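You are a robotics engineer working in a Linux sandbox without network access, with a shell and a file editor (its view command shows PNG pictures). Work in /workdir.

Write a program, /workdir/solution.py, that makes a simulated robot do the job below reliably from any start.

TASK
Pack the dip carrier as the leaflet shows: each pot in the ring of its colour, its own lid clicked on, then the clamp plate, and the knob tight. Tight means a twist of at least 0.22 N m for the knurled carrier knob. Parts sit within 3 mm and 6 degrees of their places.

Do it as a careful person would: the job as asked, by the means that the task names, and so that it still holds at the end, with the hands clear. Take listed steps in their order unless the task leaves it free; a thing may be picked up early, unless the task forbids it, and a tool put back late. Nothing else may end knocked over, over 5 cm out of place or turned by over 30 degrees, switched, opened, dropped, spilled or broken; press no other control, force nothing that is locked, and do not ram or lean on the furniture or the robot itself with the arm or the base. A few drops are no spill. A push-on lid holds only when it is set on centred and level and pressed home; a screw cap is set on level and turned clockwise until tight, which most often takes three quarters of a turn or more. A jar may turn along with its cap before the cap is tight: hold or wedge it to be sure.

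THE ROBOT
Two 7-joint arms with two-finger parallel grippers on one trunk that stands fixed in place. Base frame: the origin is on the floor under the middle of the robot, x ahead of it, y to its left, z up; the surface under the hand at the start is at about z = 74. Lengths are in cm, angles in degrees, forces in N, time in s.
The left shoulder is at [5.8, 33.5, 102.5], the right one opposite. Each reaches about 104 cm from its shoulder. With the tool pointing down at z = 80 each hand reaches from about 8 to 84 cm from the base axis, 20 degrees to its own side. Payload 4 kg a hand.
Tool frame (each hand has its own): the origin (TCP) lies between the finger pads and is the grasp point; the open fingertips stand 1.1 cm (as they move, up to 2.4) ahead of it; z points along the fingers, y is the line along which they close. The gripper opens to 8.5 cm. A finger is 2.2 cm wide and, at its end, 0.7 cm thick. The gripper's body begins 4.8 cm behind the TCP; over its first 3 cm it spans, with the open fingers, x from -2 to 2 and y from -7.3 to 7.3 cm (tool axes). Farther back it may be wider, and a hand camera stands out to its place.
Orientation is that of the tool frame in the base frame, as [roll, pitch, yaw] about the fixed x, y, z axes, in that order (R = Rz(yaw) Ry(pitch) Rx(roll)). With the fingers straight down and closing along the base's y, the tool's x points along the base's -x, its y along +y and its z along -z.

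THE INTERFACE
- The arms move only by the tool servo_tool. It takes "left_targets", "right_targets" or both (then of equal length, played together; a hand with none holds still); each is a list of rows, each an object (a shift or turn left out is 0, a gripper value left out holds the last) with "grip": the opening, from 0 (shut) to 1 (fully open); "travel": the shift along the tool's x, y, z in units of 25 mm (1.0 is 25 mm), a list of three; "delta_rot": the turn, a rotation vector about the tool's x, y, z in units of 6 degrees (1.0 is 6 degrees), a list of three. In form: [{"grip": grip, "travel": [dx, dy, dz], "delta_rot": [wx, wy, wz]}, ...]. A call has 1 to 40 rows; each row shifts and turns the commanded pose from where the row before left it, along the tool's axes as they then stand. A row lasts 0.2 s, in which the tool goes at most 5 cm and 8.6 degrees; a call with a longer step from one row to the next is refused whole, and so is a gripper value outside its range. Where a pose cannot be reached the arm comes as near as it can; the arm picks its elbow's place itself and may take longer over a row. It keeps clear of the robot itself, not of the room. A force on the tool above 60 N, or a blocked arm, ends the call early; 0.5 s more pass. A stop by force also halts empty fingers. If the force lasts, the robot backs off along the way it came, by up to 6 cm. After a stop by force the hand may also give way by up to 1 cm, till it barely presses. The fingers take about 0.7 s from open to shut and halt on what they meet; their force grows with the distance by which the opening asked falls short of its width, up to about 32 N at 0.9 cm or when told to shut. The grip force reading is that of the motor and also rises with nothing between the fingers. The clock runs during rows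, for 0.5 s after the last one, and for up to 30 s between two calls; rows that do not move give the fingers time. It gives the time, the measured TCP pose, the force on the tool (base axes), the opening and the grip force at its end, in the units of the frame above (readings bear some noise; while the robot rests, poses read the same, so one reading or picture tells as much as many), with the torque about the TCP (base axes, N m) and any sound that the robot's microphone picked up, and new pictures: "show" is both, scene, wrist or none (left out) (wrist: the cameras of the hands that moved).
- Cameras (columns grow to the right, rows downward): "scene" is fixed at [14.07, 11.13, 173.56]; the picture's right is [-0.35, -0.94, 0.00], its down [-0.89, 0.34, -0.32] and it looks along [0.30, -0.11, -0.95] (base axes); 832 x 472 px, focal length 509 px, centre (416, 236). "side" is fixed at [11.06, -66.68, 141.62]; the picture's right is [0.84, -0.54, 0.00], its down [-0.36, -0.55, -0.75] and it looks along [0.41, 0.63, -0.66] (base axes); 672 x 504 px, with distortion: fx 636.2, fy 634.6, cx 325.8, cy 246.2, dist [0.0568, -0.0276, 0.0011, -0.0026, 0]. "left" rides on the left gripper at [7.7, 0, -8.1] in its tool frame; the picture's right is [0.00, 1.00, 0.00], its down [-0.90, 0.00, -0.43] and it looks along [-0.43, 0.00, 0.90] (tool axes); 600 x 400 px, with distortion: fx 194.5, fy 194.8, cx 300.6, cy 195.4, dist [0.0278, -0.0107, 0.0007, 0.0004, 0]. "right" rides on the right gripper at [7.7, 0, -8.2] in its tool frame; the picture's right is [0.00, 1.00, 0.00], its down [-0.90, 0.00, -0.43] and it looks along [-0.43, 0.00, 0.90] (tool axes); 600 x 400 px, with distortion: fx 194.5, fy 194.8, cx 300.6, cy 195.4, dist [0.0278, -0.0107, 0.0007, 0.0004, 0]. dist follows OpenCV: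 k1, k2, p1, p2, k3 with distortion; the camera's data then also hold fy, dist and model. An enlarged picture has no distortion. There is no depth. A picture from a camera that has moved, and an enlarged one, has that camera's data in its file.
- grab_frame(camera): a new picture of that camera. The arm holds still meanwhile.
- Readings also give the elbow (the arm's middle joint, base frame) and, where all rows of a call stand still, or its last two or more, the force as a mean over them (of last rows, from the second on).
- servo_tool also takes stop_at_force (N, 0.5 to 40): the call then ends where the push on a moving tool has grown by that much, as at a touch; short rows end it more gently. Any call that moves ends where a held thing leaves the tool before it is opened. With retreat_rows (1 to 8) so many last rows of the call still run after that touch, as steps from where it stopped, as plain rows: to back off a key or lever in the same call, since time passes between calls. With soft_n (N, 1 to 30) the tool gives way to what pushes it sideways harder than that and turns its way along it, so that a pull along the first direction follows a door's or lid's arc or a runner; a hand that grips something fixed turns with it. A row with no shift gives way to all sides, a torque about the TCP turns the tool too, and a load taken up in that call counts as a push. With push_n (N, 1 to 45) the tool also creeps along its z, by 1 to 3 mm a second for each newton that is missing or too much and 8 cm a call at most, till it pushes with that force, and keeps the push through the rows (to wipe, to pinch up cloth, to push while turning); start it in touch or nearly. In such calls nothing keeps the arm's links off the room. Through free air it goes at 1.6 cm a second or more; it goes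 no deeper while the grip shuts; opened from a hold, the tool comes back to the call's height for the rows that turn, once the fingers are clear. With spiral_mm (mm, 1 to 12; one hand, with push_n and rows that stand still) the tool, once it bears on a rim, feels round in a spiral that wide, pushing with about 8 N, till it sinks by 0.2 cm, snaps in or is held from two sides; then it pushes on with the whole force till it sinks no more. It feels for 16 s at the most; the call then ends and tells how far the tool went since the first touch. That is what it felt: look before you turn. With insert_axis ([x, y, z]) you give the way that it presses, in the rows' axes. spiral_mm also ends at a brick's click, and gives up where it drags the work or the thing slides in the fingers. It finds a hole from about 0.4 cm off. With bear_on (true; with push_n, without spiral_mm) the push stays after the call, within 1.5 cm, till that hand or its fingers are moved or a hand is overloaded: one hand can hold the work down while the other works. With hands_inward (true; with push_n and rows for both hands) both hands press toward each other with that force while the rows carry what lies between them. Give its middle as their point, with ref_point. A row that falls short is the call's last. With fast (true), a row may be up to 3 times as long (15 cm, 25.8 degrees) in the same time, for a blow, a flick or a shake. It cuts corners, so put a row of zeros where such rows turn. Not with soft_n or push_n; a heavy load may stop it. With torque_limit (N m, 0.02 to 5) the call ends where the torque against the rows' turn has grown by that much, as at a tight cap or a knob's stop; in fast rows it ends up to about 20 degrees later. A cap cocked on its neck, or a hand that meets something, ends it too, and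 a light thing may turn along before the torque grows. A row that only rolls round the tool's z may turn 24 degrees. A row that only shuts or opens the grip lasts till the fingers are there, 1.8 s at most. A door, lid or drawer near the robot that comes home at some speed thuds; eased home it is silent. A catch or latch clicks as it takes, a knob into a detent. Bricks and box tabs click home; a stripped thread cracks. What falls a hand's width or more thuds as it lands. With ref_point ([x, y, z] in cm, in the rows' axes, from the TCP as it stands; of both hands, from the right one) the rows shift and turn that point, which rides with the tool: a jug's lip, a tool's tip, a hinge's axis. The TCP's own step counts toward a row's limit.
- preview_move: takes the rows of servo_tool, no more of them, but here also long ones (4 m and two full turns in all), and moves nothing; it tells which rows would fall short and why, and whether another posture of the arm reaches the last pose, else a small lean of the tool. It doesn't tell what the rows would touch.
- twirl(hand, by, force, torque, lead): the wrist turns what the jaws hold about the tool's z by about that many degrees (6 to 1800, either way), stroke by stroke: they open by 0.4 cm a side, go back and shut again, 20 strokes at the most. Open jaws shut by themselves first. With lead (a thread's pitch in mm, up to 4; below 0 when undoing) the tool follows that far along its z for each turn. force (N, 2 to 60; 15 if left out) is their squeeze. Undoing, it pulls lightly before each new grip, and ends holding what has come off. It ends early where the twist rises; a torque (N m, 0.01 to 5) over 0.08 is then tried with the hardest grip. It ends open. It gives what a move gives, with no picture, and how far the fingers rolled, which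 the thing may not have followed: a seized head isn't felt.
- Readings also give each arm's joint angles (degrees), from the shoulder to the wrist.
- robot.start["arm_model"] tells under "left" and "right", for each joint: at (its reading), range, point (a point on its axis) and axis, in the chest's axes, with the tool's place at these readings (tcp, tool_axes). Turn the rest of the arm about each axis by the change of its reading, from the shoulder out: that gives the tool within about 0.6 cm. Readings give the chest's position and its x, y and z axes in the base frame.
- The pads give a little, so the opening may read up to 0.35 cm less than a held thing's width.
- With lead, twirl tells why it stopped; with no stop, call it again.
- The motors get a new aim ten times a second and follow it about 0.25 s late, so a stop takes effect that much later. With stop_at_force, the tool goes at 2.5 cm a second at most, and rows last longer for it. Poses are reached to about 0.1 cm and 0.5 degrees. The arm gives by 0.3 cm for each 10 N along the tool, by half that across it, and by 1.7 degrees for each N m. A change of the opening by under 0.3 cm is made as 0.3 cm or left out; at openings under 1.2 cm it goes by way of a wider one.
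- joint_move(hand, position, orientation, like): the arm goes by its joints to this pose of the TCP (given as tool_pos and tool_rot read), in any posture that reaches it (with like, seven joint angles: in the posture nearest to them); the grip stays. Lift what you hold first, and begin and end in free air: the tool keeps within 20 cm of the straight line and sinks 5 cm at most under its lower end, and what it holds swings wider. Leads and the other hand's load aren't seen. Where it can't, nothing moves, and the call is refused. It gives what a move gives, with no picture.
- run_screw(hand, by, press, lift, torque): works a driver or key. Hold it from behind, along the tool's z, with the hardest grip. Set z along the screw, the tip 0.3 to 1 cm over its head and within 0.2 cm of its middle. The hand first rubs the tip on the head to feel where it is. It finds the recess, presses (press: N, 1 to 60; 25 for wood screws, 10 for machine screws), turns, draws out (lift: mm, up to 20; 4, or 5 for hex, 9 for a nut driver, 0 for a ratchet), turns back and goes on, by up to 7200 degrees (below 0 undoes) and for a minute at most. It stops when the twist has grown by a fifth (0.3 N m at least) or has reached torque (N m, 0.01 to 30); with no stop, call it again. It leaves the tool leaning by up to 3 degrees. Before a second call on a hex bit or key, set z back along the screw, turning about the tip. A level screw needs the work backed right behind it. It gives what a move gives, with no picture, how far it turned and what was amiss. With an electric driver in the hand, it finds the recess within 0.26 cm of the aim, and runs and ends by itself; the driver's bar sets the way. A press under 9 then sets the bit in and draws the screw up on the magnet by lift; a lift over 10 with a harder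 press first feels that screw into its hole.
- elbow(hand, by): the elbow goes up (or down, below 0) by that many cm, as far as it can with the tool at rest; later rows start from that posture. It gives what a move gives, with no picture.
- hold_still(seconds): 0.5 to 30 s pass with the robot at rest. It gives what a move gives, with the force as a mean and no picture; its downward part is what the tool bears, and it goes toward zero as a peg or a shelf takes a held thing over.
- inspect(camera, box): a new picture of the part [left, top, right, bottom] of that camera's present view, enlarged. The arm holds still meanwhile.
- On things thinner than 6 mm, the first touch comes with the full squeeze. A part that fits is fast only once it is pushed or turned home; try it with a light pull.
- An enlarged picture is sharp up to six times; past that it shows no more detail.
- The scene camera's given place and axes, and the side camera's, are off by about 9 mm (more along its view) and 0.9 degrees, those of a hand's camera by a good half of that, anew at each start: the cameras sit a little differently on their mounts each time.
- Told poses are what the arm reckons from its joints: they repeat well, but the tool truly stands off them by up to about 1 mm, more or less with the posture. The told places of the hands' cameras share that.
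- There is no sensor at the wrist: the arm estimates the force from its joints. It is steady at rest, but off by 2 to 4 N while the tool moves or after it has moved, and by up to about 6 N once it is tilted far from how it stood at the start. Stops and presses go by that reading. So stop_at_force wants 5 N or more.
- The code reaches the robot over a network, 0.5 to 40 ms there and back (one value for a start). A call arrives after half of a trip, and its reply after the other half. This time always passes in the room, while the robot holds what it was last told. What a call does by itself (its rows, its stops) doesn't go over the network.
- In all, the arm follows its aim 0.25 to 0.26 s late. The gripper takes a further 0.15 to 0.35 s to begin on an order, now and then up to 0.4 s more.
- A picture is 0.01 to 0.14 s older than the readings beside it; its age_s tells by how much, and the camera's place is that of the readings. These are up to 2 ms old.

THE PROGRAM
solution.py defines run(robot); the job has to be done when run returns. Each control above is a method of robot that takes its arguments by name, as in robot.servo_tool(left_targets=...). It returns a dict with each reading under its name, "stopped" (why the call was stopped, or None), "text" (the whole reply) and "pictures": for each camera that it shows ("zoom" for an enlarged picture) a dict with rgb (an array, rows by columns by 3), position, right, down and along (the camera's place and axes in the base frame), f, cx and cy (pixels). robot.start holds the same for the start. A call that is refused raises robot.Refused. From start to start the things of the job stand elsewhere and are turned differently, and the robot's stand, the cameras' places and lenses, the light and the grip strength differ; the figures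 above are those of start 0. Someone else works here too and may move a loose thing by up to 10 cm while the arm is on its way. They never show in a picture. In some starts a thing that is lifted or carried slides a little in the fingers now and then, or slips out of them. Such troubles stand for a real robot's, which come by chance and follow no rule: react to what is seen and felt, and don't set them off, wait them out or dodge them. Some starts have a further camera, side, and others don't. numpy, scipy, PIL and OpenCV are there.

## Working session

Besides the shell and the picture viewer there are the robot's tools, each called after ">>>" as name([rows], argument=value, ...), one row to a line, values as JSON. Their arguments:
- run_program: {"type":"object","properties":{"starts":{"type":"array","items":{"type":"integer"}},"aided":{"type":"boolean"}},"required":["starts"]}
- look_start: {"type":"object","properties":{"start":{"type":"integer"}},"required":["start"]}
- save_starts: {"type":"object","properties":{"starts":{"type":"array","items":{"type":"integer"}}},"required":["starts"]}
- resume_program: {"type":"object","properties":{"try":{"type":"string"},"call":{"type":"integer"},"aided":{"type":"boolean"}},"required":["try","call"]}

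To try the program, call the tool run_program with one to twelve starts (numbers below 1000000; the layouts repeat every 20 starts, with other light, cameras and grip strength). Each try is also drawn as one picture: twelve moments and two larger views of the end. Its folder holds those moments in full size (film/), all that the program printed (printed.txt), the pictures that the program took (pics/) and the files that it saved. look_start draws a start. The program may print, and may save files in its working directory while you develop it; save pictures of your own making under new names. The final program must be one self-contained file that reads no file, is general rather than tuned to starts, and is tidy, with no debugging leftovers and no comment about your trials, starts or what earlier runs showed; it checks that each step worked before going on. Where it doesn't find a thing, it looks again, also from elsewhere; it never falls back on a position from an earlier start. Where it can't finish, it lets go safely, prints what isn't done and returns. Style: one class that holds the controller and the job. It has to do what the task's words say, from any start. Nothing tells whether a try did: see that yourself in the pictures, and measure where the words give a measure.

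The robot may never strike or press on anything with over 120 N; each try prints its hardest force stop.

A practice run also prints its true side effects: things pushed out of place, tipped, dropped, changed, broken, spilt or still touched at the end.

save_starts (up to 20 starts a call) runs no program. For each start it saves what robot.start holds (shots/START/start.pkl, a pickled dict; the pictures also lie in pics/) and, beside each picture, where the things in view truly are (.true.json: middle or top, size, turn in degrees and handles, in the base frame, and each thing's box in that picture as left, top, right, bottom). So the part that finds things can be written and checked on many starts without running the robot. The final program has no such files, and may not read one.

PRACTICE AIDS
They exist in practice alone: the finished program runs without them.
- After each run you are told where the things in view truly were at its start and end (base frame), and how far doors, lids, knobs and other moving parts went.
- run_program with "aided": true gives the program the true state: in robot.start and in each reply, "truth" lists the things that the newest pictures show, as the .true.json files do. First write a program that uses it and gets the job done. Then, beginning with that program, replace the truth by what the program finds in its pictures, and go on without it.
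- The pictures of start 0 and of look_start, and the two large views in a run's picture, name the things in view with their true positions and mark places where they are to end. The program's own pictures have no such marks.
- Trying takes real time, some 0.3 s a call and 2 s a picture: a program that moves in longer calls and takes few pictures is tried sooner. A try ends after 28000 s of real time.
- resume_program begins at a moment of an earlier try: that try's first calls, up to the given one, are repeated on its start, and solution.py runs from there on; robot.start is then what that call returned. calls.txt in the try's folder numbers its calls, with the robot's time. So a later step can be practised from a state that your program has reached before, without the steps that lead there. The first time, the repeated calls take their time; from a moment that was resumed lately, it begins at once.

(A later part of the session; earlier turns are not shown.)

```bash
cd /workdir && sed -n 1,556p solution.py
```

```text
"""Pack the dip carrier: pots into their rings, lids clicked on, clamp plate, knob tight.

Lengths are in cm, angles in degrees, forces in N. Every part is round, so it is found by
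fitting its outline to the edges in the hand cameras' pictures.
"""
from types import SimpleNamespace as Record

import cv2
import numpy as np
from scipy.ndimage import gaussian_filter1d, maximum_filter, maximum_filter1d
from scipy.optimize import least_squares, linear_sum_assignment
from scipy.spatial.transform import Rotation

UP = np.array([0.0, 0.0, 1.0])
COLOURS = ("white", "blue", "green", "yellow", "red")
STEPS = [(kind, colour) for kind in ("pot", "lid") for colour in COLOURS] + [("plate", None), ("knob", None)]
TABLE_Z, BOARD = 74.0, 0.8
BASE_RADIUS, BASE_HEIGHT = 10.3, 1.6
RING_CIRCLE, RING_OUTER, RING_INNER, RING_HEIGHT = 6.8, 3.07, 2.44, 1.25
POST_RADIUS, POST_HEIGHT = 0.4, 7.3
RINGS = RING_CIRCLE * np.array([[np.cos(a), np.sin(a), 0] for a in np.radians(72 * np.arange(5))])

# A part's place is the middle of its top face (the plate's: of its hub; the carrier's: of its
# base). Its solids are cylinders, as (radius, top, bottom) along its axis from there.
SOLIDS = {
    "pot": [(2.35, 0, -4.0)],
    "lid": [(2.75, 0, -1.1)],
    "plate": [(1.3, 0, -1.4), (5.8, -1.4, -1.7)],
    "knob": [(1.7, 0, -1.9), (1.0, -1.9, -2.5)],
    "carrier": [(POST_RADIUS, POST_HEIGHT, 0)],
    "base": [(BASE_RADIUS, 0, -BASE_HEIGHT)],
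    "ring": [(RING_OUTER, RING_HEIGHT, 0)],
    "table": [(50, 0, -50)],
}
# Height of a packed part's top over the carrier's base.
SEATS = {"pot": 4.0, "lid": 4.3, "plate": 6.0, "knob": 8.5}


# ---------------------------------------------------------------- geometry

def unit(v):
    return v / np.maximum(np.linalg.norm(v, axis=-1, keepdims=True), 1e-9)


def turn(vector):
    return Rotation.from_rotvec(vector, degrees=True).as_matrix()


def swing(a, b):
    """The shortest rotation that takes direction a to direction b."""
    return turn(unit(np.cross(a, b)) * angle(a, b))


def angle(a, b):
    return float(np.degrees(np.arctan2(np.linalg.norm(np.cross(a, b)), np.dot(a, b))))


def flat_distance(a, b):
    return float(np.hypot(a[0] - b[0], a[1] - b[1]))


def make_body(kind, pos, rot=None, colour=None):
    return Record(kind=kind, colour=colour, pos=np.array(pos, float),
                  rot=np.eye(3) if rot is None else rot, score=0.0, misses={colour: 0.0})


def moved(body, pos=None, rot=None):
    return make_body(body.kind, body.pos if pos is None else pos,
                     body.rot if rot is None else rot, body.colour)


def tilt_of(body):
    return angle(body.rot[:, 2], UP)


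def cylinders(body):
    """The body's solids as (middle of the top, axis, radius, length)."""
    axis = body.rot[:, 2]
    return [(body.pos + axis * top, axis, radius, top - bottom)
            for radius, top, bottom in SOLIDS[body.kind]]


def height_of(kind):
    return -SOLIDS[kind][-1][2]


def middle_of(body):
    return body.pos - body.rot[:, 2] * height_of(body.kind) / 2


def footprint(body):
    return BASE_RADIUS if body.kind == "carrier" else max(radius for radius, _, _ in SOLIDS[body.kind])


def z_range(body):
    """Height of the body's lowest and highest point."""
    heights = [top[2] - axis[2] * depth + side * radius * np.hypot(axis[0], axis[1])
               for top, axis, radius, length in cylinders(body)
               for depth in (0, length) for side in (-1, 1)]
    return min(heights), max(heights)


def gap(points, bodies):
    """The least distance of the points from the bodies, below 0 within one."""
    gaps = [9.0]
    for top, axis, radius, length in (c for body in bodies for c in cylinders(body)):
        height = (points - top) @ axis
        out = np.linalg.norm(points - top - np.outer(height, axis), axis=1) - radius
        over = np.maximum(height, -length - height)
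        gaps.append((np.hypot(out.clip(0), over.clip(0)) + np.maximum(out, over).clip(None, 0)).min())
    return min(gaps)


def tip_reach(width):
    """How far the fingertips stand ahead of the TCP; they swing on 5.7 cm links."""
    return np.sqrt(5.714 ** 2 - (width / 2 - 0.49) ** 2) - 3.27


def finger_cylinders(pos, rot, width):
    """Pads, brackets and links of both fingers, coarsely."""
    layout = [(-0.7, 0.4, 0, 0.42), (0, 0.4, 0, 0.42), (0.7, 0.4, 0, 0.42),
              (0, 1.0, 0.9, 0.95), (0, 1.9, 3.7, 1.9)]
    return [(pos + rot @ [x, side * (width / 2 + out), tip_reach(width) - back], rot[:, 2], radius, 8.0)
            for side in (-1, 1) for x, out, back, radius in layout]


def hidden(points, view, bodies):
    """Which points lie behind the fingers or one of the bodies."""
    blocked = np.zeros(len(points), bool)
    ray = view.eye - points
    for top, axis, radius, length in view.fingers + [c for body in bodies for c in cylinders(body)]:
        start = points - top
        h, dh = start @ axis, ray @ axis + 1e-9
        ends = np.sort([-h / dh, (-length - h) / dh], axis=0).clip(0.004, 1)
        side, dside = start - np.outer(h, axis), ray - np.outer(dh, axis)
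        t = np.clip(-(side * dside).sum(1) / ((dside ** 2).sum(1) + 1e-9), ends[0], ends[1])
        blocked |= (ends[0] < ends[1]) & (((side + t[:, None] * dside) ** 2).sum(1) < radius ** 2)
    return blocked


# ---------------------------------------------------------------- outlines

def contour(style, radius, height, count, centre=(0, 0, 0), bottom=None, face=1):
    """Rows (x, y, z, radius, a, b, face) of points on one visible edge of a cylinder.

    A point lies a + b * graze round from the side that faces the camera, graze being the angle
    at which the line of sight touches the wall. It is seen from above (face 1), from below (-1)
    or from both (0).
    """
    s = (np.arange(count) + 0.5) / count * 2 - 1
    a, b, z = {
        "rim": (np.pi * s, 0, height),
        "foot": (0, 0.85 * s, height),
        "back": (np.pi + 1.6 * s, 0, height),
        "well": (np.pi + 1.1 * s, 0, height),
        "wall": (0, np.sign(s), height + np.abs(s) * ((bottom or 0) - height)),
    }[style]
    return np.column_stack(np.broadcast_arrays(centre[0], centre[1], z, radius, a, b, face))


OUTLINES = {kind: np.vstack(rows) for kind, rows in {
    "pot": [contour("back", 2.29, -0.03, 28), contour("rim", 2.05, 0, 48), contour("foot", 2.34, -3.88, 22),
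            contour("well", 2.05, -0.75, 14), contour("wall", 2.35, -0.5, 20, bottom=-3.7, face=0),
            contour("rim", 2.3, -3.97, 48, face=-1), contour("foot", 2.34, -0.08, 22, face=-1)],
    "lid": [contour("rim", 2.75, -0.08, 72), contour("foot", 2.75, -1.1, 28),
            contour("rim", 2.75, -1.1, 72, face=-1), contour("foot", 2.75, -0.08, 28, face=-1),
            contour("rim", 2.42, -1.1, 48, face=-1)],
    "plate": [contour("rim", 5.8, -1.4, 90), contour("rim", 1.3, 0, 24), contour("rim", 0.46, 0, 12),
              contour("foot", 1.3, -1.4, 8), contour("wall", 1.3, -0.2, 6, bottom=-1.2)],
    "knob": [contour("back", 1.6, -0.22, 24), contour("rim", 1.6, -0.22, 32), contour("foot", 1.7, -1.92, 26),
             contour("wall", 1.72, -0.55, 14, bottom=-1.8, face=0),
             contour("back", 1.7, -1.9, 24, face=-1), contour("rim", 1.7, -1.9, 32, face=-1),
             contour("foot", 1.65, -0.22, 26, face=-1), contour("rim", 1.0, -2.5, 24, face=-1),
             contour("wall", 1.0, -2.0, 10, bottom=-2.45, face=-1)],
    "carrier": [contour("rim", BASE_RADIUS, 0, 90), contour("rim", 0.32, POST_HEIGHT, 8)]
    + [rows for ring in RINGS for rows in (
        contour("rim", RING_OUTER, RING_HEIGHT, 36, ring), contour("foot", RING_OUTER, 0, 12, ring),
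        contour("rim", RING_INNER, RING_HEIGHT - 0.2, 28, ring))],
}.items()}


def outline(body, eye, rows=None):
    """Points on the body's edges as seen from the eye, their tangents, and which are in sight."""
    rows = OUTLINES[body.kind] if rows is None else rows
    axis, radius, face = body.rot[:, 2], rows[:, 3], rows[:, 6]
    centres = body.pos + rows[:, :3] @ body.rot.T
    above = (eye - centres) @ axis
    toward = eye - centres - np.outer(above, axis) + 1e-6 * body.rot[:, 0]
    distance = np.linalg.norm(toward, axis=1)
    toward = unit(toward)
    phase = (rows[:, 4] + rows[:, 5] * np.arccos(np.minimum(radius / distance, 1)))[:, None]
    outward = toward * np.cos(phase) + np.cross(axis, toward) * np.sin(phase)
    tangents = np.where(np.abs(rows[:, 5:6]) == 1, axis, np.cross(axis, outward))
    in_sight = (face * above >= 0) & ((rows[:, 5] == 0) | (distance > radius + 0.12 * np.abs(above)))
    return centres + outward * radius[:, None], tangents, in_sight


# ---------------------------------------------------------------- pictures

def make_view(picture, mount, tool, width):
    """A picture made ready for edge fitting; mount is the camera's error (shift, turn)."""
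    rgb = picture["rgb"].astype(np.float32)
    image = cv2.GaussianBlur(np.log(rgb + 0.4 * rgb.mean(2, keepdims=True) + 14), (0, 0), 0.8)
    axes = Rotation.from_matrix(np.array([picture[k] for k in ("right", "down", "along")]).T).as_matrix()
    view = Record(rgb=rgb, image=image, told=(np.array(picture["position"], float), axes),
                  f=picture["f"], centre=np.array([picture["cx"], picture["cy"]]) - 0.5,
                  grain=float(np.median(np.linalg.norm(image[:, 2:] - image[:, :-2], axis=2))) / 2,
                  fingers=finger_cylinders(*tool, width))
    return remount(view, mount)


def remount(view, mount):
    view.eye = view.told[0] + view.told[1] @ mount[:3]
    view.axes = view.told[1] @ turn(mount[3:])
    return view


def project(view, points):
    local = (points - view.eye) @ view.axes
    return view.centre + view.f * local[..., :2] / np.maximum(local[..., 2:], 0.1)


def in_frame(view, pixels, margin=4):
    height, width = view.image.shape[:2]
    return ((pixels > margin) & (pixels < [width - 1 - margin, height - 1 - margin])).all(-1)


def sample(image, pixels):
    return cv2.remap(image, pixels.astype(np.float32), None, cv2.INTER_LINEAR,
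                     borderMode=cv2.BORDER_REPLICATE)


def scan_edges(body, view, reach, others=()):
    """Scan the picture across the body's outline, by reach cm to either side.

    Gives for each point in sight the edges along its scan line (0..1), where they lie (cm), and
    how a shift and a turn of the body move the point along that line.
    """
    points, tangents, keep = outline(body, view.eye)
    pixels = project(view, points)
    keep &= in_frame(view, pixels)
    keep[keep] = ~hidden(points[keep], view, others)
    if keep.sum() < 8:
        return None
    points, tangents, pixels = points[keep], tangents[keep], pixels[keep]
    along = unit(project(view, points + 0.01 * tangents) - pixels)
    across = along[:, ::-1] * [1, -1]
    motion = np.stack([((project(view, points + step) - pixels) * across).sum(1)
                       for step in 0.01 * np.eye(3)], 1) / 0.01
    scale = np.linalg.norm(motion, axis=1).mean()
    half = int(np.ceil(reach * scale)) + 3
    line = pixels[:, None] + across[:, None] * np.arange(-half - 1, half + 2)[:, None]
    strips = [sample(view.image, line + k * along[:, None]) for k in (-1.8, 0, 1.8)]
    mean = sum(strips) / 3
    slope = np.linalg.norm(mean[:, 2:] - mean[:, :-2], axis=2) / 2
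    skew = np.linalg.norm(strips[2] - strips[0], axis=2)[:, 1:-1] / 3.6
    before, after = np.roll(slope, 1, 1), np.roll(slope, -1, 1)
    peak = (slope >= before) & (slope > after)
    peak[:, [0, -1]] = False
    floor = 1.5 * view.grain + 0.006
    edges = peak * slope ** 3 / (slope ** 3 + floor ** 3) * np.clip(1 - (1.5 * skew / (slope + 1e-6)) ** 2, 0, 1)
    edges *= np.sqrt(slope / (maximum_filter1d(slope, 7, axis=1) + 1e-6))
    shift = np.where(peak, 0.5 * (before - after) / np.minimum(before - 2 * slope + after, -1e-6), 0)
    motion /= scale
    return Record(points=points, pixels=pixels, across=across, scale=scale, half=half, edges=edges,
                  offsets=(np.arange(-half, half + 1) + shift) / scale,
                  motion=np.hstack([motion, np.radians(np.cross(points - body.pos, motion))]))


def nearest_edges(scan, blur):
    """For each point of a scan the offset of its likeliest edge, and how well that fits (0..1)."""
    blur = max(blur, 0.9 / scan.scale)
    fits = scan.edges * np.exp(-0.5 * (scan.offsets / blur) ** 2)
    rows, best = np.arange(len(fits)), fits.argmax(1)
    return scan.offsets[rows, best], fits[rows, best]


def fit(body, views, spread, reach, others=(), frame=np.eye(3), give_up=0.0):
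    """The body, moved so that its outline lies on the pictures' edges, with a score (0..1).

    spread is the doubt about its place and turn (along, then about the frame's axes), reach how
    far off its outline may be. A random search closes in, least squares finish.
    """
    random = np.random.default_rng(1)
    axes = np.kron(np.eye(2), frame)
    stiffness = axes @ np.diag(1 / np.maximum(spread, 1e-3) ** 2) @ axes.T
    body, total = moved(body), np.zeros(6)
    stages = [r for r in reach * 0.62 ** np.arange(8) if r > 0.07]
    for stage, search in [(r, True) for r in stages] + [(r, False) for r in (0.07, 0.045, 0.03)]:
        scans = [s for s in (scan_edges(body, v, 2.5 * stage, others) for v in views) if s]
        if not scans:
            return body
        if give_up and stage < 0.5 * reach:
            if np.hstack([nearest_edges(s, stage / 2)[1] for s in scans]).mean() < give_up:
                return body
        motion = np.vstack([s.motion for s in scans])
        if search:
            values, vectors = np.linalg.eigh(motion.T @ motion / len(motion) * 5 / stage ** 2 + stiffness)
            root = vectors / np.sqrt(values.clip(1e-4))
            tables = [gaussian_filter1d(s.edges, max(0.22 * stage * s.scale, 0.7), axis=1, mode="constant")
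                      * 2.5 * max(0.22 * stage * s.scale, 0.7) for s in scans]
            step = np.zeros(6)
            for size in (1.0, 0.5, 0.25):
                steps = step + size * random.standard_normal((300, 6)) @ root.T
                steps[0] = step
                gain = -0.008 * len(motion) * np.einsum("ij,jk,ik->i", steps + total, stiffness, steps + total)
                for s, table in zip(scans, tables):
                    cells = np.rint(s.motion @ steps.T * s.scale + s.half).clip(0, 2 * s.half).astype(int)
                    gain += np.take_along_axis(np.minimum(table, 1), cells, 1).sum(0)
                step = steps[gain.argmax()]
        else:
            offsets, weights = np.hstack([nearest_edges(s, stage) for s in scans])
            weighted = motion.T * weights / 0.08 ** 2
            step = np.linalg.solve(weighted @ motion + stiffness, weighted @ offsets - stiffness @ total)
        total += step
        body.pos, body.rot = body.pos + step[:3], turn(step[3:]) @ body.rot
    body.score = support(body, views, others)
    return body


def edge_marks(body, views, others):
    """For each point of the body's outline that is in sight, how well the picture shows an edge there."""
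    scans = [s for s in (scan_edges(body, v, 0.15, others) for v in views) if s]
    return np.concatenate([[]] + [nearest_edges(s, 0.05)[1] for s in scans])


def support(body, views, others=()):
    """The share of the body's outline that the pictures show as edges."""
    marks = edge_marks(body, views, others)
    return float(marks.mean()) if len(marks) >= 28 else 0.0


def shades(body, views, patch, others=()):
    """The colours seen at the points of a patch of the body, as shares of red, green and blue."""
    seen = [np.empty((0, 3))]
    for view in views:
        points, _, keep = outline(body, view.eye, patch)
        pixels = project(view, points)
        keep &= in_frame(view, pixels) & ~hidden(points, view, others)
        seen.append(sample(view.rgb, pixels[None])[0][keep] + 2)
    seen = np.vstack(seen)
    return seen / seen.sum(1, keepdims=True)


GRID = 0.2


def grid_pixels(view, xs, ys, z):
    return project(view, np.stack([*np.meshgrid(xs, ys, indexing="ij"), np.full((len(xs), len(ys)), z)], -1))


def tint_map(view, xs, ys, z, tint):
    """For each cell of a level grid, how much of its surroundings the picture shows in that colour."""
    pixels = grid_pixels(view, xs, ys, z)
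    rgb = sample(view.rgb, pixels) + 2
    miss = np.linalg.norm(rgb / rgb.sum(2, keepdims=True) - tint, axis=2)
    return cv2.GaussianBlur(np.exp(-(miss / 0.08) ** 2) * in_frame(view, pixels), (0, 0), 1.3 / GRID)


def circle_map(view, xs, ys, z, radius, blur=0.2):
    """For each cell of a level grid, how much of a circle about it the picture shows."""
    pixels = grid_pixels(view, xs, ys, z)
    level = cv2.GaussianBlur(sample(view.image, pixels), (0, 0), 0.7)
    gx, gy = (cv2.Sobel(level, cv2.CV_32F, *d, scale=1 / 8) for d in ((0, 1), (1, 0)))
    xx, yy, xy = (gx * gx).sum(2), (gy * gy).sum(2), (gx * gy).sum(2)
    norm = in_frame(view, pixels) / (cv2.dilate(xx + yy, np.ones((3, 3))) + 0.03 ** 2)
    span = np.arange(-int(radius / GRID) - 4, int(radius / GRID) + 5) * GRID
    u, v = np.meshgrid(span, span, indexing="ij")
    ring = np.exp(-0.5 * ((np.hypot(u, v) - radius) / blur) ** 2) * GRID / (4 * np.pi * radius)
    phase = 2 * np.arctan2(v, u)
    return sum(cv2.filter2D(field * norm, -1, ring * wave, borderType=cv2.BORDER_CONSTANT)
               for field, wave in ((xx - yy, np.cos(phase)), (2 * xy, np.sin(phase))))


def load_of(carrier, kinds):
    """All that may hide the carrier once parts of these kinds are on it."""
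    return [make_body(kind, carrier.pos + carrier.rot @ place + UP * SEATS[kind])
            for kind in kinds for place in (RINGS if kind in PATCHES else [np.zeros(3)])]


def spot_carrier(view, z, kinds):
    """The likeliest place of the five rings in one picture; parts of these kinds may be in them."""
    xs, ys = view.eye[0] + np.arange(-35, 35, GRID), view.eye[1] + np.arange(-40, 40, GRID)
    circles = [(RING_HEIGHT, RING_OUTER), (RING_HEIGHT, RING_INNER)]
    circles += [(SEATS[kind], CIRCLES[kind][0]) for kind in kinds if kind in PATCHES]
    rings = sum(circle_map(view, xs, ys, z + height, radius) for height, radius in circles)
    base = circle_map(view, xs, ys, z, BASE_RADIUS, 0.3)
    best = (-np.inf, None)
    for yaw in range(0, 72, 3):
        shifts = np.rint(RINGS @ turn(UP * yaw).T / GRID).astype(int)
        votes = 3 * base + sum(np.roll(rings, -shift[:2], (0, 1)) for shift in shifts)
        i, j = np.unravel_index(votes.argmax(), votes.shape)
        if votes[i, j] > best[0]:
            best = (votes[i, j], make_body("carrier", [xs[i], ys[j], z], turn(UP * yaw)))
    return fit(best[1], [view], (1, 1, 1, 1, 1, 4), 0.4, load_of(best[1], kinds))


def calibrate(carrier, views):
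    """The camera's error on its mount and the carrier's place, from views round it; None if they disagree."""
    matches = []
    for view in views:
        seen = fit(carrier, [view], (1, 1, 1, 1, 1, 3), 1.1)
        scan = scan_edges(seen, view, 0.15)
        if seen.score > 0.4:
            offsets, weights = nearest_edges(scan, 0.05)
            matches.append((view, (scan.points - seen.pos) @ seen.rot, scan, offsets, np.sqrt(weights)))
    if len(matches) < 3:
        return None

    def placed(x):
        return moved(carrier, carrier.pos + [x[6], x[7], 0], turn(UP * x[8]) @ carrier.rot)

    def misfit(x):
        body = placed(x)
        errors = [weights * (((project(remount(view, x[:6]), body.pos + local @ body.rot.T) - scan.pixels)
                              * scan.across).sum(1) / scan.scale - offsets)
                  for view, local, scan, offsets, weights in matches]
        return np.concatenate(errors + [0.1 * x[:6]])

    result = least_squares(misfit, np.zeros(9))
    return (result.x[:6], placed(result.x)) if np.sqrt(np.mean(result.fun ** 2)) < 0.045 else None


# ---------------------------------------------------------------- finding parts

# For each kind: radius and height of its plainest circle, and its lean over a board's edge.
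CIRCLES = {"pot": (2.2, 4.0, 18), "lid": (2.75, 1.0, 13), "plate": (5.8, 0.3, 5), "knob": (1.6, 2.3, 37)}
# Rough shares of red, green and blue under warm light; they only serve to name the rings.
TINTS = np.array([[.46, .33, .21], [.25, .31, .44], [.31, .51, .18], [.62, .36, .02], [.81, .13, .06]])


def resting(kind, xy, rot, floor):
    """A part with its top over xy and its lowest point at that height."""
    body = make_body(kind, [xy[0], xy[1], 0], rot)
    body.pos[2] = floor - z_range(body)[0]
    return body


def spot_parts(views, centre, table, kinds, fixed):
    """The loose parts of these kinds about the centre, upright or leaning on a board's edge.

    fixed is the carrier and what is packed.
    """
    carrier, floor = fixed[0], table + BOARD / 2
    xs, ys = (c + np.arange(-27, 27, GRID) for c in centre[:2])
    allowed = np.hypot(xs[:, None] - carrier.pos[0], ys - carrier.pos[1]) > BASE_RADIUS + 1
    spots = []
    for kind in kinds:
        radius, height, _ = CIRCLES[kind]
        votes = allowed * sum(circle_map(v, xs, ys, floor + height, radius, 0.3).clip(0) for v in views)
        peaks = np.argwhere((votes == maximum_filter(votes, 15)) & (votes > 0.1))
        peaks = sorted(peaks, key=lambda p: -votes[tuple(p)])[:3 if kind == "plate" else 14]
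        spots += [(kind, (xs[i], ys[j])) for i, j in peaks]

    def taken(xy, parts):
        return any(flat_distance(xy, part.pos) < CIRCLES[part.kind][0] + 0.8 for part in parts)

    fits = []
    for heading in (None, *np.radians(np.arange(0, 360, 60))):
        for kind, xy in spots:
            if heading is None:
                guess = resting(kind, xy, None, floor)
            elif taken(xy, [body for body in fits if body.score > 0.6]):
                continue
            else:
                lean = turn(CIRCLES[kind][2] * np.array([np.cos(heading), np.sin(heading), 0]))
                guess = resting(kind, xy, lean, table)
            body = fit(guess, views, (1, 1, 0.7, 12, 12, 0), 0.7, fixed, give_up=0.2)
            if (body.score > 0.38 and abs(z_range(body)[0] - floor) < 0.9 and tilt_of(body) < 48
                    and not any(b.kind == kind and np.linalg.norm(b.pos - body.pos) < 1 for b in fixed)):
                fits.append(body)
    parts = []
    for body in sorted(fits, key=lambda b: -b.score):
        if not taken(body.pos, parts):
            parts.append(body)
    return parts


def evidence(body, views, others):
    """How many more edges the pictures show on the body's outline than chance would."""
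    return (edge_marks(body, views, others) - 0.3).sum()


def either_way_up(body, views, others):
    """The body as it is or upside down, whichever the pictures show."""
    flipped = moved(body, 2 * middle_of(body) - body.pos, body.rot @ turn([180, 0, 0]))
    flipped = fit(flipped, views, (1, 1, 1, 8, 8, 0), 0.5, others, body.rot)
    return max(body, flipped, key=lambda b: evidence(b, views, others))


def may_rest(body, table, others):
    """Whether a part can lie so: not sunk into table or carrier, and high up or aslant only by one of the others."""
    middle, carrier = middle_of(body), others[0]
    height = z_range(body)[0] - table - BASE_HEIGHT * (flat_distance(middle, carrier.pos) < BASE_RADIUS - 1.5)
    aslant = body.kind != "knob" and 30 < tilt_of(body) % 90 < 60
    propped = any(flat_distance(middle, other.pos) < footprint(other) + footprint(body) + 0.5 for other in others)
    return height > -0.6 and (propped or (height < BOARD + 1.5 and not aslant))


def spot_fallen(views, centre, table, kind, tint, others):
    """Parts of a kind near the centre, the plainest first: on their side, upside down or on other things."""
    xs, ys = (c + np.arange(-18, 18, GRID) for c in centre[:2])
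    zs = table + np.arange(1, 9)

    def best_spots(vote, count):
        votes = np.array([sum(vote(view, z).clip(0) for view in views) for z in zs])
        peaks = np.argwhere((votes == maximum_filter(votes, (7, 13, 13))) & (votes > 0.05))
        places = [np.array([xs[i], ys[j], zs[k] - height_of(kind) / 4])
                  for k, i, j in sorted(peaks, key=lambda p: -votes[tuple(p)])]
        return [place for place in places if gap(place[None], others) > -0.3][:count]

    spots = [np.r_[centre[:2], table + 3]]
    spots += best_spots(lambda v, z: circle_map(v, xs, ys, z, CIRCLES[kind][0], 0.45), 18)
    if tint is not None:
        spots += best_spots(lambda v, z: tint_map(v, xs, ys, z, tint), 4)
    turns = [turn(UP * heading) @ turn([lean, 0, 0])
             for lean, step in [(0, 360), (45, 60), (90, 30), (135, 60), (180, 360)] for heading in range(0, 360, step)]
    fits = [fit(make_body(kind, spot + rot[:, 2] * height_of(kind) / 2, rot), views, (1, 1, 1, 20, 20, 0),
                0.9, others, rot, give_up=0.2) for spot in spots for rot in turns]
    fits = [either_way_up(body, views, others) for body in fits if body.score > 0.45]
    fits = [(evidence(body, views, others), body) for body in fits
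            if may_rest(body, table, others) and gap(middle_of(body)[None], others) > 0]
    return [body for amount, body in sorted(fits, key=lambda pair: -pair[0]) if amount > 35]


def ring_tints(carrier, views):
    """For each colour its ring's number and how this camera sees that colour."""
    seen = np.array([np.median(shades(carrier, views, contour("rim", 2.8, RING_HEIGHT, 40, ring)), axis=0)
                     for ring in RINGS])
    rings = linear_sum_assignment(np.linalg.norm(TINTS[:, None] - seen, axis=2))[1]
    return rings, seen[rings]


# Where pots and lids show their colour.
PATCHES = {"pot": np.vstack([contour("rim", 2.2, 0, 24)] + [contour("foot", 2.35, z, 12) for z in (-0.8, -1.6, -2.4)]),
           "lid": np.vstack([contour("rim", radius, 0, 24) for radius in (1.2, 2.2)])}
PATCHES = {kind: np.vstack([rows, rows * [1, 1, -1, 1, 1, 1, -1] - np.eye(7)[2] * height_of(kind)])
           for kind, rows in PATCHES.items()}


def colour_misses(body, views, tints, others):
    """For each ring colour, how much worse it suits a part than the best one.

    Glare and reflections pale a colour, so its strongest samples count; white shows no other.
    """
    def hues(shares):
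        balanced = shares / tints[0]
        return balanced @ np.exp(2j * np.pi * np.arange(3) / 3) / balanced.sum(1)

    if body.kind not in PATCHES:
        return {None: 0.0}
    ratios = hues(shades(body, views, PATCHES[body.kind], others))[:, None] / hues(tints[1:])
    if len(ratios) < 8:
        return {}
    strengths = np.r_[0.4, np.quantile(ratios.real - np.abs(ratios.imag), 0.9, axis=0)]
    return dict(zip(COLOURS, strengths.max() - strengths))
```

```bash
cd /workdir && sed -n 557,900p solution.py
```

```text
# ---------------------------------------------------------------- arms and grippers

SIDES = {"right": -1, "left": 1}
SHOULDER, UPPER_ARM, FOREARM, WRIST = np.array([5.8, 33.5, 102.5]), 42.1, 31.4, 31.0
ELBOW_UP = [-15, 10, 0, 105, 0, 65, 118]
FULL_OPENING, SPARE, FINGER = 8.53, 1.2, 2.2
CAMERA = np.array([7.7, 0, -8.15])
CAMERA_AXES = np.array([[0, 1, 0], [-0.9, 0, -0.43], [-0.43, 0, 0.9]]).T
STILL = {"travel": [0, 0, 0]}
# For each kind: its width in the jaws, and how far under its top the fingertips take it.
GRIPS = {"pot": (4.7, 2.3), "lid": (5.5, 0.9), "plate": (2.6, 1.2), "knob": (3.4, 1.7)}
# For each kind: how far over its seat it first meets it, and how far over it it is let go.
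ENTRIES = {"pot": (RING_HEIGHT, 0), "lid": (0.8, 0.1), "plate": (3.0, 0), "knob": (1.3, 0.75)}
KNOB_PITCH = 0.125
# A stroke's span and the torque (N m) that ends it; the twist that the tight knob bears at rest.
LONG_STROKE, SHORT_STROKE, TIGHT_TORQUE = (216, 0.32), (42, 0.27), 0.25
# The middles of the parts of the table that are searched, in turn.
AREAS = [(44, -27), (44, 27), (31, -25), (54, -30), (31, 25), (54, 30), (38, -48), (38, 48), (31, 0), (54, 0)]
# A part that leans by more than TOPPLED is first laid down anew, the tool leaning by TURN_LEAN.
TOPPLED, TURN_LEAN = 65, 62
ATTEMPTS = 8


def attitude(yaw, axis=UP):
    """The tool's axes when it points down along axis; at yaw 0 its camera is toward the robot."""
    return swing(UP, axis) @ turn(UP * yaw) @ np.diag([-1.0, 1.0, -1.0])


def yaw_at(hand, pos, twist):
    """The yaw at a place with the wrist twisted so far; it can twist from 20 to 330 degrees."""
    side = SIDES[hand]
    return np.degrees(np.arctan2(pos[1] - SHOULDER[1] * side, pos[0] - SHOULDER[0])) + side * twist


def yaw_of(hand, pos, rot):
    """A tool pose's yaw, counted within the wrist's range."""
    x = swing(-rot[:, 2], UP) @ rot[:, 0]
    least = yaw_at(hand, pos, 165) - 180
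    return least + (np.degrees(np.arctan2(-x[1], -x[0])) - least) % 360


def stretch(hand, pos, rot):
    """The distance from shoulder to wrist; the elbow allows 24.5 to 73 cm."""
    return np.linalg.norm(pos - WRIST * rot[:, 2] - SHOULDER * [1, SIDES[hand], 1])


def wrist_bend(hand, pos, rot):
    """The angle between forearm and tool, with the elbow up; the wrist allows 117 degrees."""
    line, reach = pos - WRIST * rot[:, 2] - SHOULDER * [1, SIDES[hand], 1], stretch(hand, pos, rot)
    dip = np.arccos(np.clip((reach ** 2 + FOREARM ** 2 - UPPER_ARM ** 2) / (2 * reach * FOREARM), -1, 1))
    return angle(turn(unit(np.cross(UP, line)) * np.degrees(dip)) @ line, rot[:, 2])


def planned_hold(kind, lean):
    """A part's place in the tool's frame, its top leaning toward the camera; at 90 it is held from its side."""
    (width, depth), height = GRIPS[kind], height_of(kind)
    rot, tip = turn([0, 180 - lean, 0]), UP * tip_reach(width)
    if 45 < lean < 135:
        return make_body(kind, tip - UP + rot[:, 2] * height / 2, rot)
    depth -= FINGER / 2 * abs(rot[0, 2])
    return make_body(kind, tip + rot[:, 2] * (depth if lean < 90 else height - depth), rot)


def tool_pose(part, hold, yaw):
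    """The tool's pose in which a part held in that way lies where this one does."""
    rot = swing(attitude(yaw) @ hold.rot[:, 2], part.rot[:, 2]) @ attitude(yaw)
    return part.pos - rot @ hold.pos, rot


def clearance(pos, rot, width, bodies):
    """The least gap between the gripper and the bodies."""
    tip = tip_reach(width)
    sections = [(0, tip), (0.7, tip), (1.6, tip - 1), (1.9, tip - 2.5), (3.0, tip - 4.2), (3.3, -4.8), (0, -4.8)]
    points = [[x, side * (width / 2 + out), z] for out, z in sections for side in (-1, 1) for x in (-1.2, 0, 1.2)]
    points += [CAMERA + [x, y, 2.5] for x in (-2.5, 2.5) for y in (-3, 0, 3)]
    points += [[-x, y, -z] for x, z in [(2, 4.8), (4, 8), (4.5, 11), (5, 14)] for y in (-3, 0, 3)]
    return gap(pos + np.array(points) @ rot.T, [body for body in bodies if flat_distance(body.pos, pos) < 20])


def label(name):
    return " ".join(word for word in name[::-1] if word)


class Packer:
    """Both arms' controller and the job. A step that goes wrong raises RuntimeError."""

    def __init__(self, robot):
        self.robot = robot
        self.state = dict(robot.start)
        self.sounds, self.screwed = "", 0.0
        self.hand = "right"
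        self.aims, self.mounts, self.tints = {}, {}, {}
        self.carrier, self.rings = None, None
        self.loose, self.packed, self.clicked = {}, [], []
        self.held, self.taken_at = None, []
        self.shunned, self.blocked = [], []
        self.setbacks = dict.fromkeys(STEPS, 0)

    # ------------------------------------------------------------ moving

    def call(self, control, **arguments):
        reply = getattr(self.robot, control)(**arguments)
        self.state.update(reply)
        self.sounds += str(reply.get("heard") or "")
        if reply.get("stopped") or control == "joint_move" or "push_n" in arguments:
            self.aims.pop(self.hand, None)
        return reply

    def reading(self, name):
        return self.state[f"{self.hand}_{name}"]

    def width(self):
        return self.reading("gripper_width")

    def pose(self):
        rot = Rotation.from_euler("xyz", self.reading("tool_rot"), degrees=True).as_matrix()
        return np.array(self.reading("tool_pos"), float), rot

    def aim(self):
        """The pose that the arm was last sent to if it got there, else the pose it has."""
        pos, rot = self.pose()
        aim = self.aims.get(self.hand)
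        return aim if aim and np.linalg.norm(aim[0] - pos) < 0.2 and np.abs(aim[1] - rot).max() < 0.015 else (pos, rot)

    def upright(self, pos, twist):
        return attitude(yaw_at(self.hand, pos, twist))

    def table(self):
        return self.carrier.pos[2] - BASE_HEIGHT if self.carrier else TABLE_Z

    def play(self, rows, **options):
        """Run the rows; gives why they were stopped, if they were."""
        for first in range(0, len(rows), 40):
            targets = {self.hand + "_targets": rows[first:first + 40]}
            stopped = self.call("servo_tool", **targets, **options).get("stopped")
            if stopped and self.held and "left the tool" in stopped:
                raise RuntimeError("it slipped out of the fingers")
            if stopped:
                return stopped
        return None

    def rows_to(self, places, end=None, pace=4.0):
        """Rows that lead through the places, while the tool turns evenly to the axes end."""
        pos, rot = self.aim()
        end = rot if end is None else end
        yaws = (yaw_of(self.hand, pos, rot), yaw_of(self.hand, places[-1], end))
        axes = (-rot[:, 2], -end[:, 2])
        places = np.vstack([pos, places])
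        way = np.cumsum(np.r_[0, np.linalg.norm(np.diff(places, axis=0), axis=1) + 1e-6])
        count = int(max(way[-1] / pace, (abs(yaws[1] - yaws[0]) + 1.5 * angle(*axes)) / 7.5)) + 1
        rows = []
        for s in np.arange(1, count + 1) / count:
            to_pos = np.array([np.interp(s * way[-1], way, column) for column in places.T])
            to_rot = attitude((1 - s) * yaws[0] + s * yaws[1], unit((1 - s) * axes[0] + s * axes[1]))
            rows.append({"travel": (rot.T @ (to_pos - pos) / 2.5).tolist(),
                         "delta_rot": (Rotation.from_matrix(rot.T @ to_rot).as_rotvec(degrees=True) / 6).tolist()})
            pos, rot = to_pos, to_rot
        self.aims[self.hand] = (pos, rot)
        return rows

    def move(self, pos, rot=None, via=(), pace=4.0, within=0.6):
        """Go to a pose through free air, correcting until the tool is within that distance."""
        rot = self.aim()[1] if rot is None else rot
        for places in ([*via, pos], [pos], [pos], [pos]):
            stopped = self.play(self.rows_to(places, rot, pace) + [STILL] * 2)
            if stopped:
                raise RuntimeError(stopped)
            reached, axes = self.pose()
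            miss = np.linalg.norm(reached - pos) + 3 * Rotation.from_matrix(axes.T @ rot).magnitude()
            if miss < within:
                return
            self.aims.pop(self.hand, None)
        if miss > 0.8:
            raise RuntimeError("the arm can't reach its place")

    def feel(self, pos, force=8, pace=0.3):
        """Go to a place until something is touched; gives the way that is left."""
        way = unit(pos - self.pose()[0])
        self.play(self.rows_to([pos], pace=pace) + [STILL], stop_at_force=force)
        return float((pos - self.pose()[0]) @ way)

    def push(self, force, seconds=1.0, **options):
        self.play([STILL] * int(seconds * 5), push_n=force, **options)

    def grip(self, width):
        self.play([{"grip": float(np.clip(width / FULL_OPENING, 0, 1))}])

    def rise(self, z):
        """Take the tool up to that height; a leaning one is first drawn back along itself, then set upright."""
        pos, rot = self.pose()
        if pos[2] < z - 0.6:
            if angle(rot[:, 2], -UP) > 3:
                self.play(self.rows_to([pos - rot[:, 2] * 4], pace=2.0))
            self.move(np.r_[self.aim()[0][:2], z], swing(-rot[:, 2], UP) @ rot, pace=2.0, within=2)

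    def travel(self, pos, rot, within=0.6):
        """Take the empty hand to a pose, over all that stands on the table."""
        cruise = self.table() + 14
        self.rise(cruise)
        if pos[2] < cruise - 1:
            self.move(np.r_[pos[:2], cruise], rot, within=2)
        self.move(pos, rot, within=within)

    def park(self):
        """Take the hand out to its side, and its elbow up if the arm is wound round."""
        place = np.array([38, 42 * SIDES[self.hand], self.table() + 26])
        rot = self.upright(place, 60)
        if np.linalg.norm(self.pose()[0] - place) > 2:
            self.travel(place, rot, within=8)
        if np.abs(np.subtract(self.reading("joint angles"), ELBOW_UP)).max() > 100:
            self.call("joint_move", hand=self.hand, position=place.tolist(), like=ELBOW_UP,
                      orientation=Rotation.from_matrix(rot).as_euler("xyz", degrees=True).tolist())

    def use(self, hand):
        """Make this the working hand, with the other out of its way."""
        self.hand = "left" if hand == "right" else "right"
        self.park()
        self.hand = hand

    # ------------------------------------------------------------ looking

    def look(self, target, radius):
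        """An enlarged picture of a ball about the target."""
        pos, rot = self.pose()
        local = (target - pos - rot @ CAMERA) @ rot @ CAMERA_AXES
        middle = np.array([300, 195]) + 194.5 * local[:2] / local[2]
        half = min(194.5 * radius * np.linalg.norm(local) / local[2] ** 2, 199) * np.array([1.5, 1])
        corner = np.clip(middle - half, 0, [600, 400] - 2 * half)
        reply = self.call("inspect", camera=self.hand, box=[int(v) for v in np.r_[corner, corner + 2 * half]])
        return make_view(reply["pictures"]["zoom"], self.mounts.get(self.hand, np.zeros(6)), (pos, rot), self.width())

    def look_down(self, target, height, radius, twist=40, back=2.5):
        """Look at the target from that height, the tool drawn back from over it."""
        rot = self.upright(target, twist)
        self.travel(target + UP * height - rot[:, 0] * back, rot, within=8)
        return self.look(target, radius)

    def find_carrier(self):
        """Find the carrier and its rings' colours anew; what lies on it has gone along with it."""
        z = self.table() + BASE_HEIGHT
        riders = [part for part in self.loose.values() if flat_distance(part.pos, self.carrier.pos) < BASE_RADIUS]
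        kinds = sorted({name[0] for name in self.packed} | {part.kind for part in riders})
        self.rise(z + 12)
        self.grip(FULL_OPENING)
        for x, y, twist in [(47, 0, 40), (42, 8, 80), (52, -8, 120), (54, 10, 40), (38, -10, 80)]:
            seen = spot_carrier(self.look_down(np.array([x, y, z]), 24, 24, twist), z, kinds)
            if seen.score < 0.35:
                continue
            seen = make_body("carrier", np.r_[seen.pos[:2], z], swing(seen.rot[:, 2], UP) @ seen.rot)
            views = [self.look_down(seen.pos, height, 11.5, twist, back)
                     for twist, height, back in [(25, 13, 1.5), (70, 20, -3), (115, 13.5, 2), (190, 13, 1.5)]]
            if self.hand not in self.mounts:
                result = calibrate(seen, views)
                result = result and calibrate(self.touch_post(result[1]), views)
                if not result:
                    continue
                self.mounts[self.hand], seen = result
                views = [remount(view, result[0]) for view in views]
            seen = fit(seen, views, (1, 1, 0, 0, 0, 3), 0.5, load_of(seen, kinds))
            if seen.score > 0.4:
                for part in riders:
                    part.pos = part.pos + seen.pos - self.carrier.pos
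                self.carrier = seen
                self.rings, tints = ring_tints(seen, views)
                self.tints.setdefault(self.hand, tints)
                return
        raise RuntimeError("the carrier wasn't found")

    def touch_post(self, carrier):
        """The carrier at its true height, felt with the fingertips on the top of its post."""
        offset = UP * (POST_HEIGHT + tip_reach(0))
        self.grip(0)
        self.move(carrier.pos + offset + UP * 2, self.upright(carrier.pos, 115), within=0.2)
        if self.feel(carrier.pos + offset - UP * 1.5, force=6, pace=0.2) < 0.2:
            raise RuntimeError("the carrier's post wasn't felt")
        self.push(6)
        z = (self.pose()[0] - offset)[2]
        self.rise(z + 13)
        self.grip(FULL_OPENING)
        return moved(carrier, np.r_[carrier.pos[:2], z])

    def fixed(self):
        return [self.carrier] + [self.seat(name) for name in self.packed]

    def ground(self, pos):
        """What parts lie on: the table under that place, the carrier's base and its rings."""
        return ([make_body("table", np.r_[pos[:2], self.table()]), make_body("base", self.carrier.pos)]
                + [make_body("ring", self.carrier.pos + self.carrier.rot @ ring) for ring in RINGS])

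    def around(self, name):
        """All that stands on the table, but for that part."""
        return self.fixed() + [body for other, body in self.loose.items() if other != name]

    def survey(self, centre, wanted):
        """Look over the table round the centre and note its parts; after a setback the wanted one may lie anyhow."""
        self.use("left" if centre[1] > 0 else "right")
        self.rise(self.table() + 14)
        self.grip(FULL_OPENING)
        spots = [[np.clip(centre[0] + x, 24, 56), centre[1] + y * SIDES[self.hand], self.table() + 2]
                 for x, y in [(8, -7), (-8, -7), (-8, 7), (8, 7)]]
        views = [self.look_down(np.array(spot), 21, 21, twist) for spot, twist in zip(spots, (30, 45, 30, 45))]
        kinds = sorted({name[0] for name in STEPS if name not in self.packed})
        self.note(spot_parts(views, centre, self.table(), kinds, self.fixed()), views)
        if self.setbacks[wanted] and not (wanted in self.loose and self.loose[wanted].score > 0.6):
            others, tints = self.around(wanted), self.tints[self.hand]
            tint = dict(zip(COLOURS, tints)).get(wanted[1])
            fallen = (body for body in spot_fallen(views, centre, self.table(), wanted[0], tint, others)
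                      if colour_misses(body, views, tints, others).get(wanted[1], 1) < 0.15)
            if body := next(fallen, None):
                body.colour, body.misses = wanted[1], {wanted[1]: 0.0}
                self.loose[wanted] = body

    def note(self, bodies, views, weight=2):
        """Add newly seen parts to those known, and share out the names among them by kind and colour."""
        known = [part for part in self.loose.values() if all(flat_distance(part.pos, b.pos) > 2 for b in bodies)]
        parts, names = known + bodies, [name for name in STEPS if name not in self.packed]
        for body in bodies:
            misses = colour_misses(body, views, self.tints[self.hand], [part for part in parts if part is not body])
            body.misses = {colour: weight * miss for colour, miss in misses.items()}
        trusts = [np.clip(part.score, 0.3, 0.55) for part in known] + [body.score for body in bodies]
        gains = np.array([[max(trust - part.misses.get(colour, 1), 0) * (part.kind == kind)
                           for part, trust in zip(parts, trusts)] for kind, colour in names])
        self.loose = {names[i]: parts[j] for i, j in zip(*linear_sum_assignment(-gains)) if gains[i, j] > 0}
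        for name, part in self.loose.items():
            part.colour = name[1]

    def search(self, names, last=None):
        """Survey more and more of the table until these parts are known, from where one was last seen outward."""
        for centre in AREAS if last is None else sorted([last, *AREAS], key=lambda area: flat_distance(area, last)):
            missing = [name for name in names if name not in self.loose]
            if missing:
                self.survey(centre, missing[0])

    def refit(self, name, views, reach):
        """A loose part as these views show it; None if the last of them doesn't, or shows another."""
        part, others = self.loose.pop(name), self.around(name)
        seen = fit(part, views, (1, 1, 0.4, 5, 5, 0), reach, others, np.eye(3) if tilt_of(part) < 45 else part.rot)
        if self.setbacks[name]:
            seen = either_way_up(seen, views, others)
        if support(seen, views[-1:], others) < (0.43 if may_rest(seen, self.table(), others) else 0.62):
            return None
        if tilt_of(seen) < 3.5:
```

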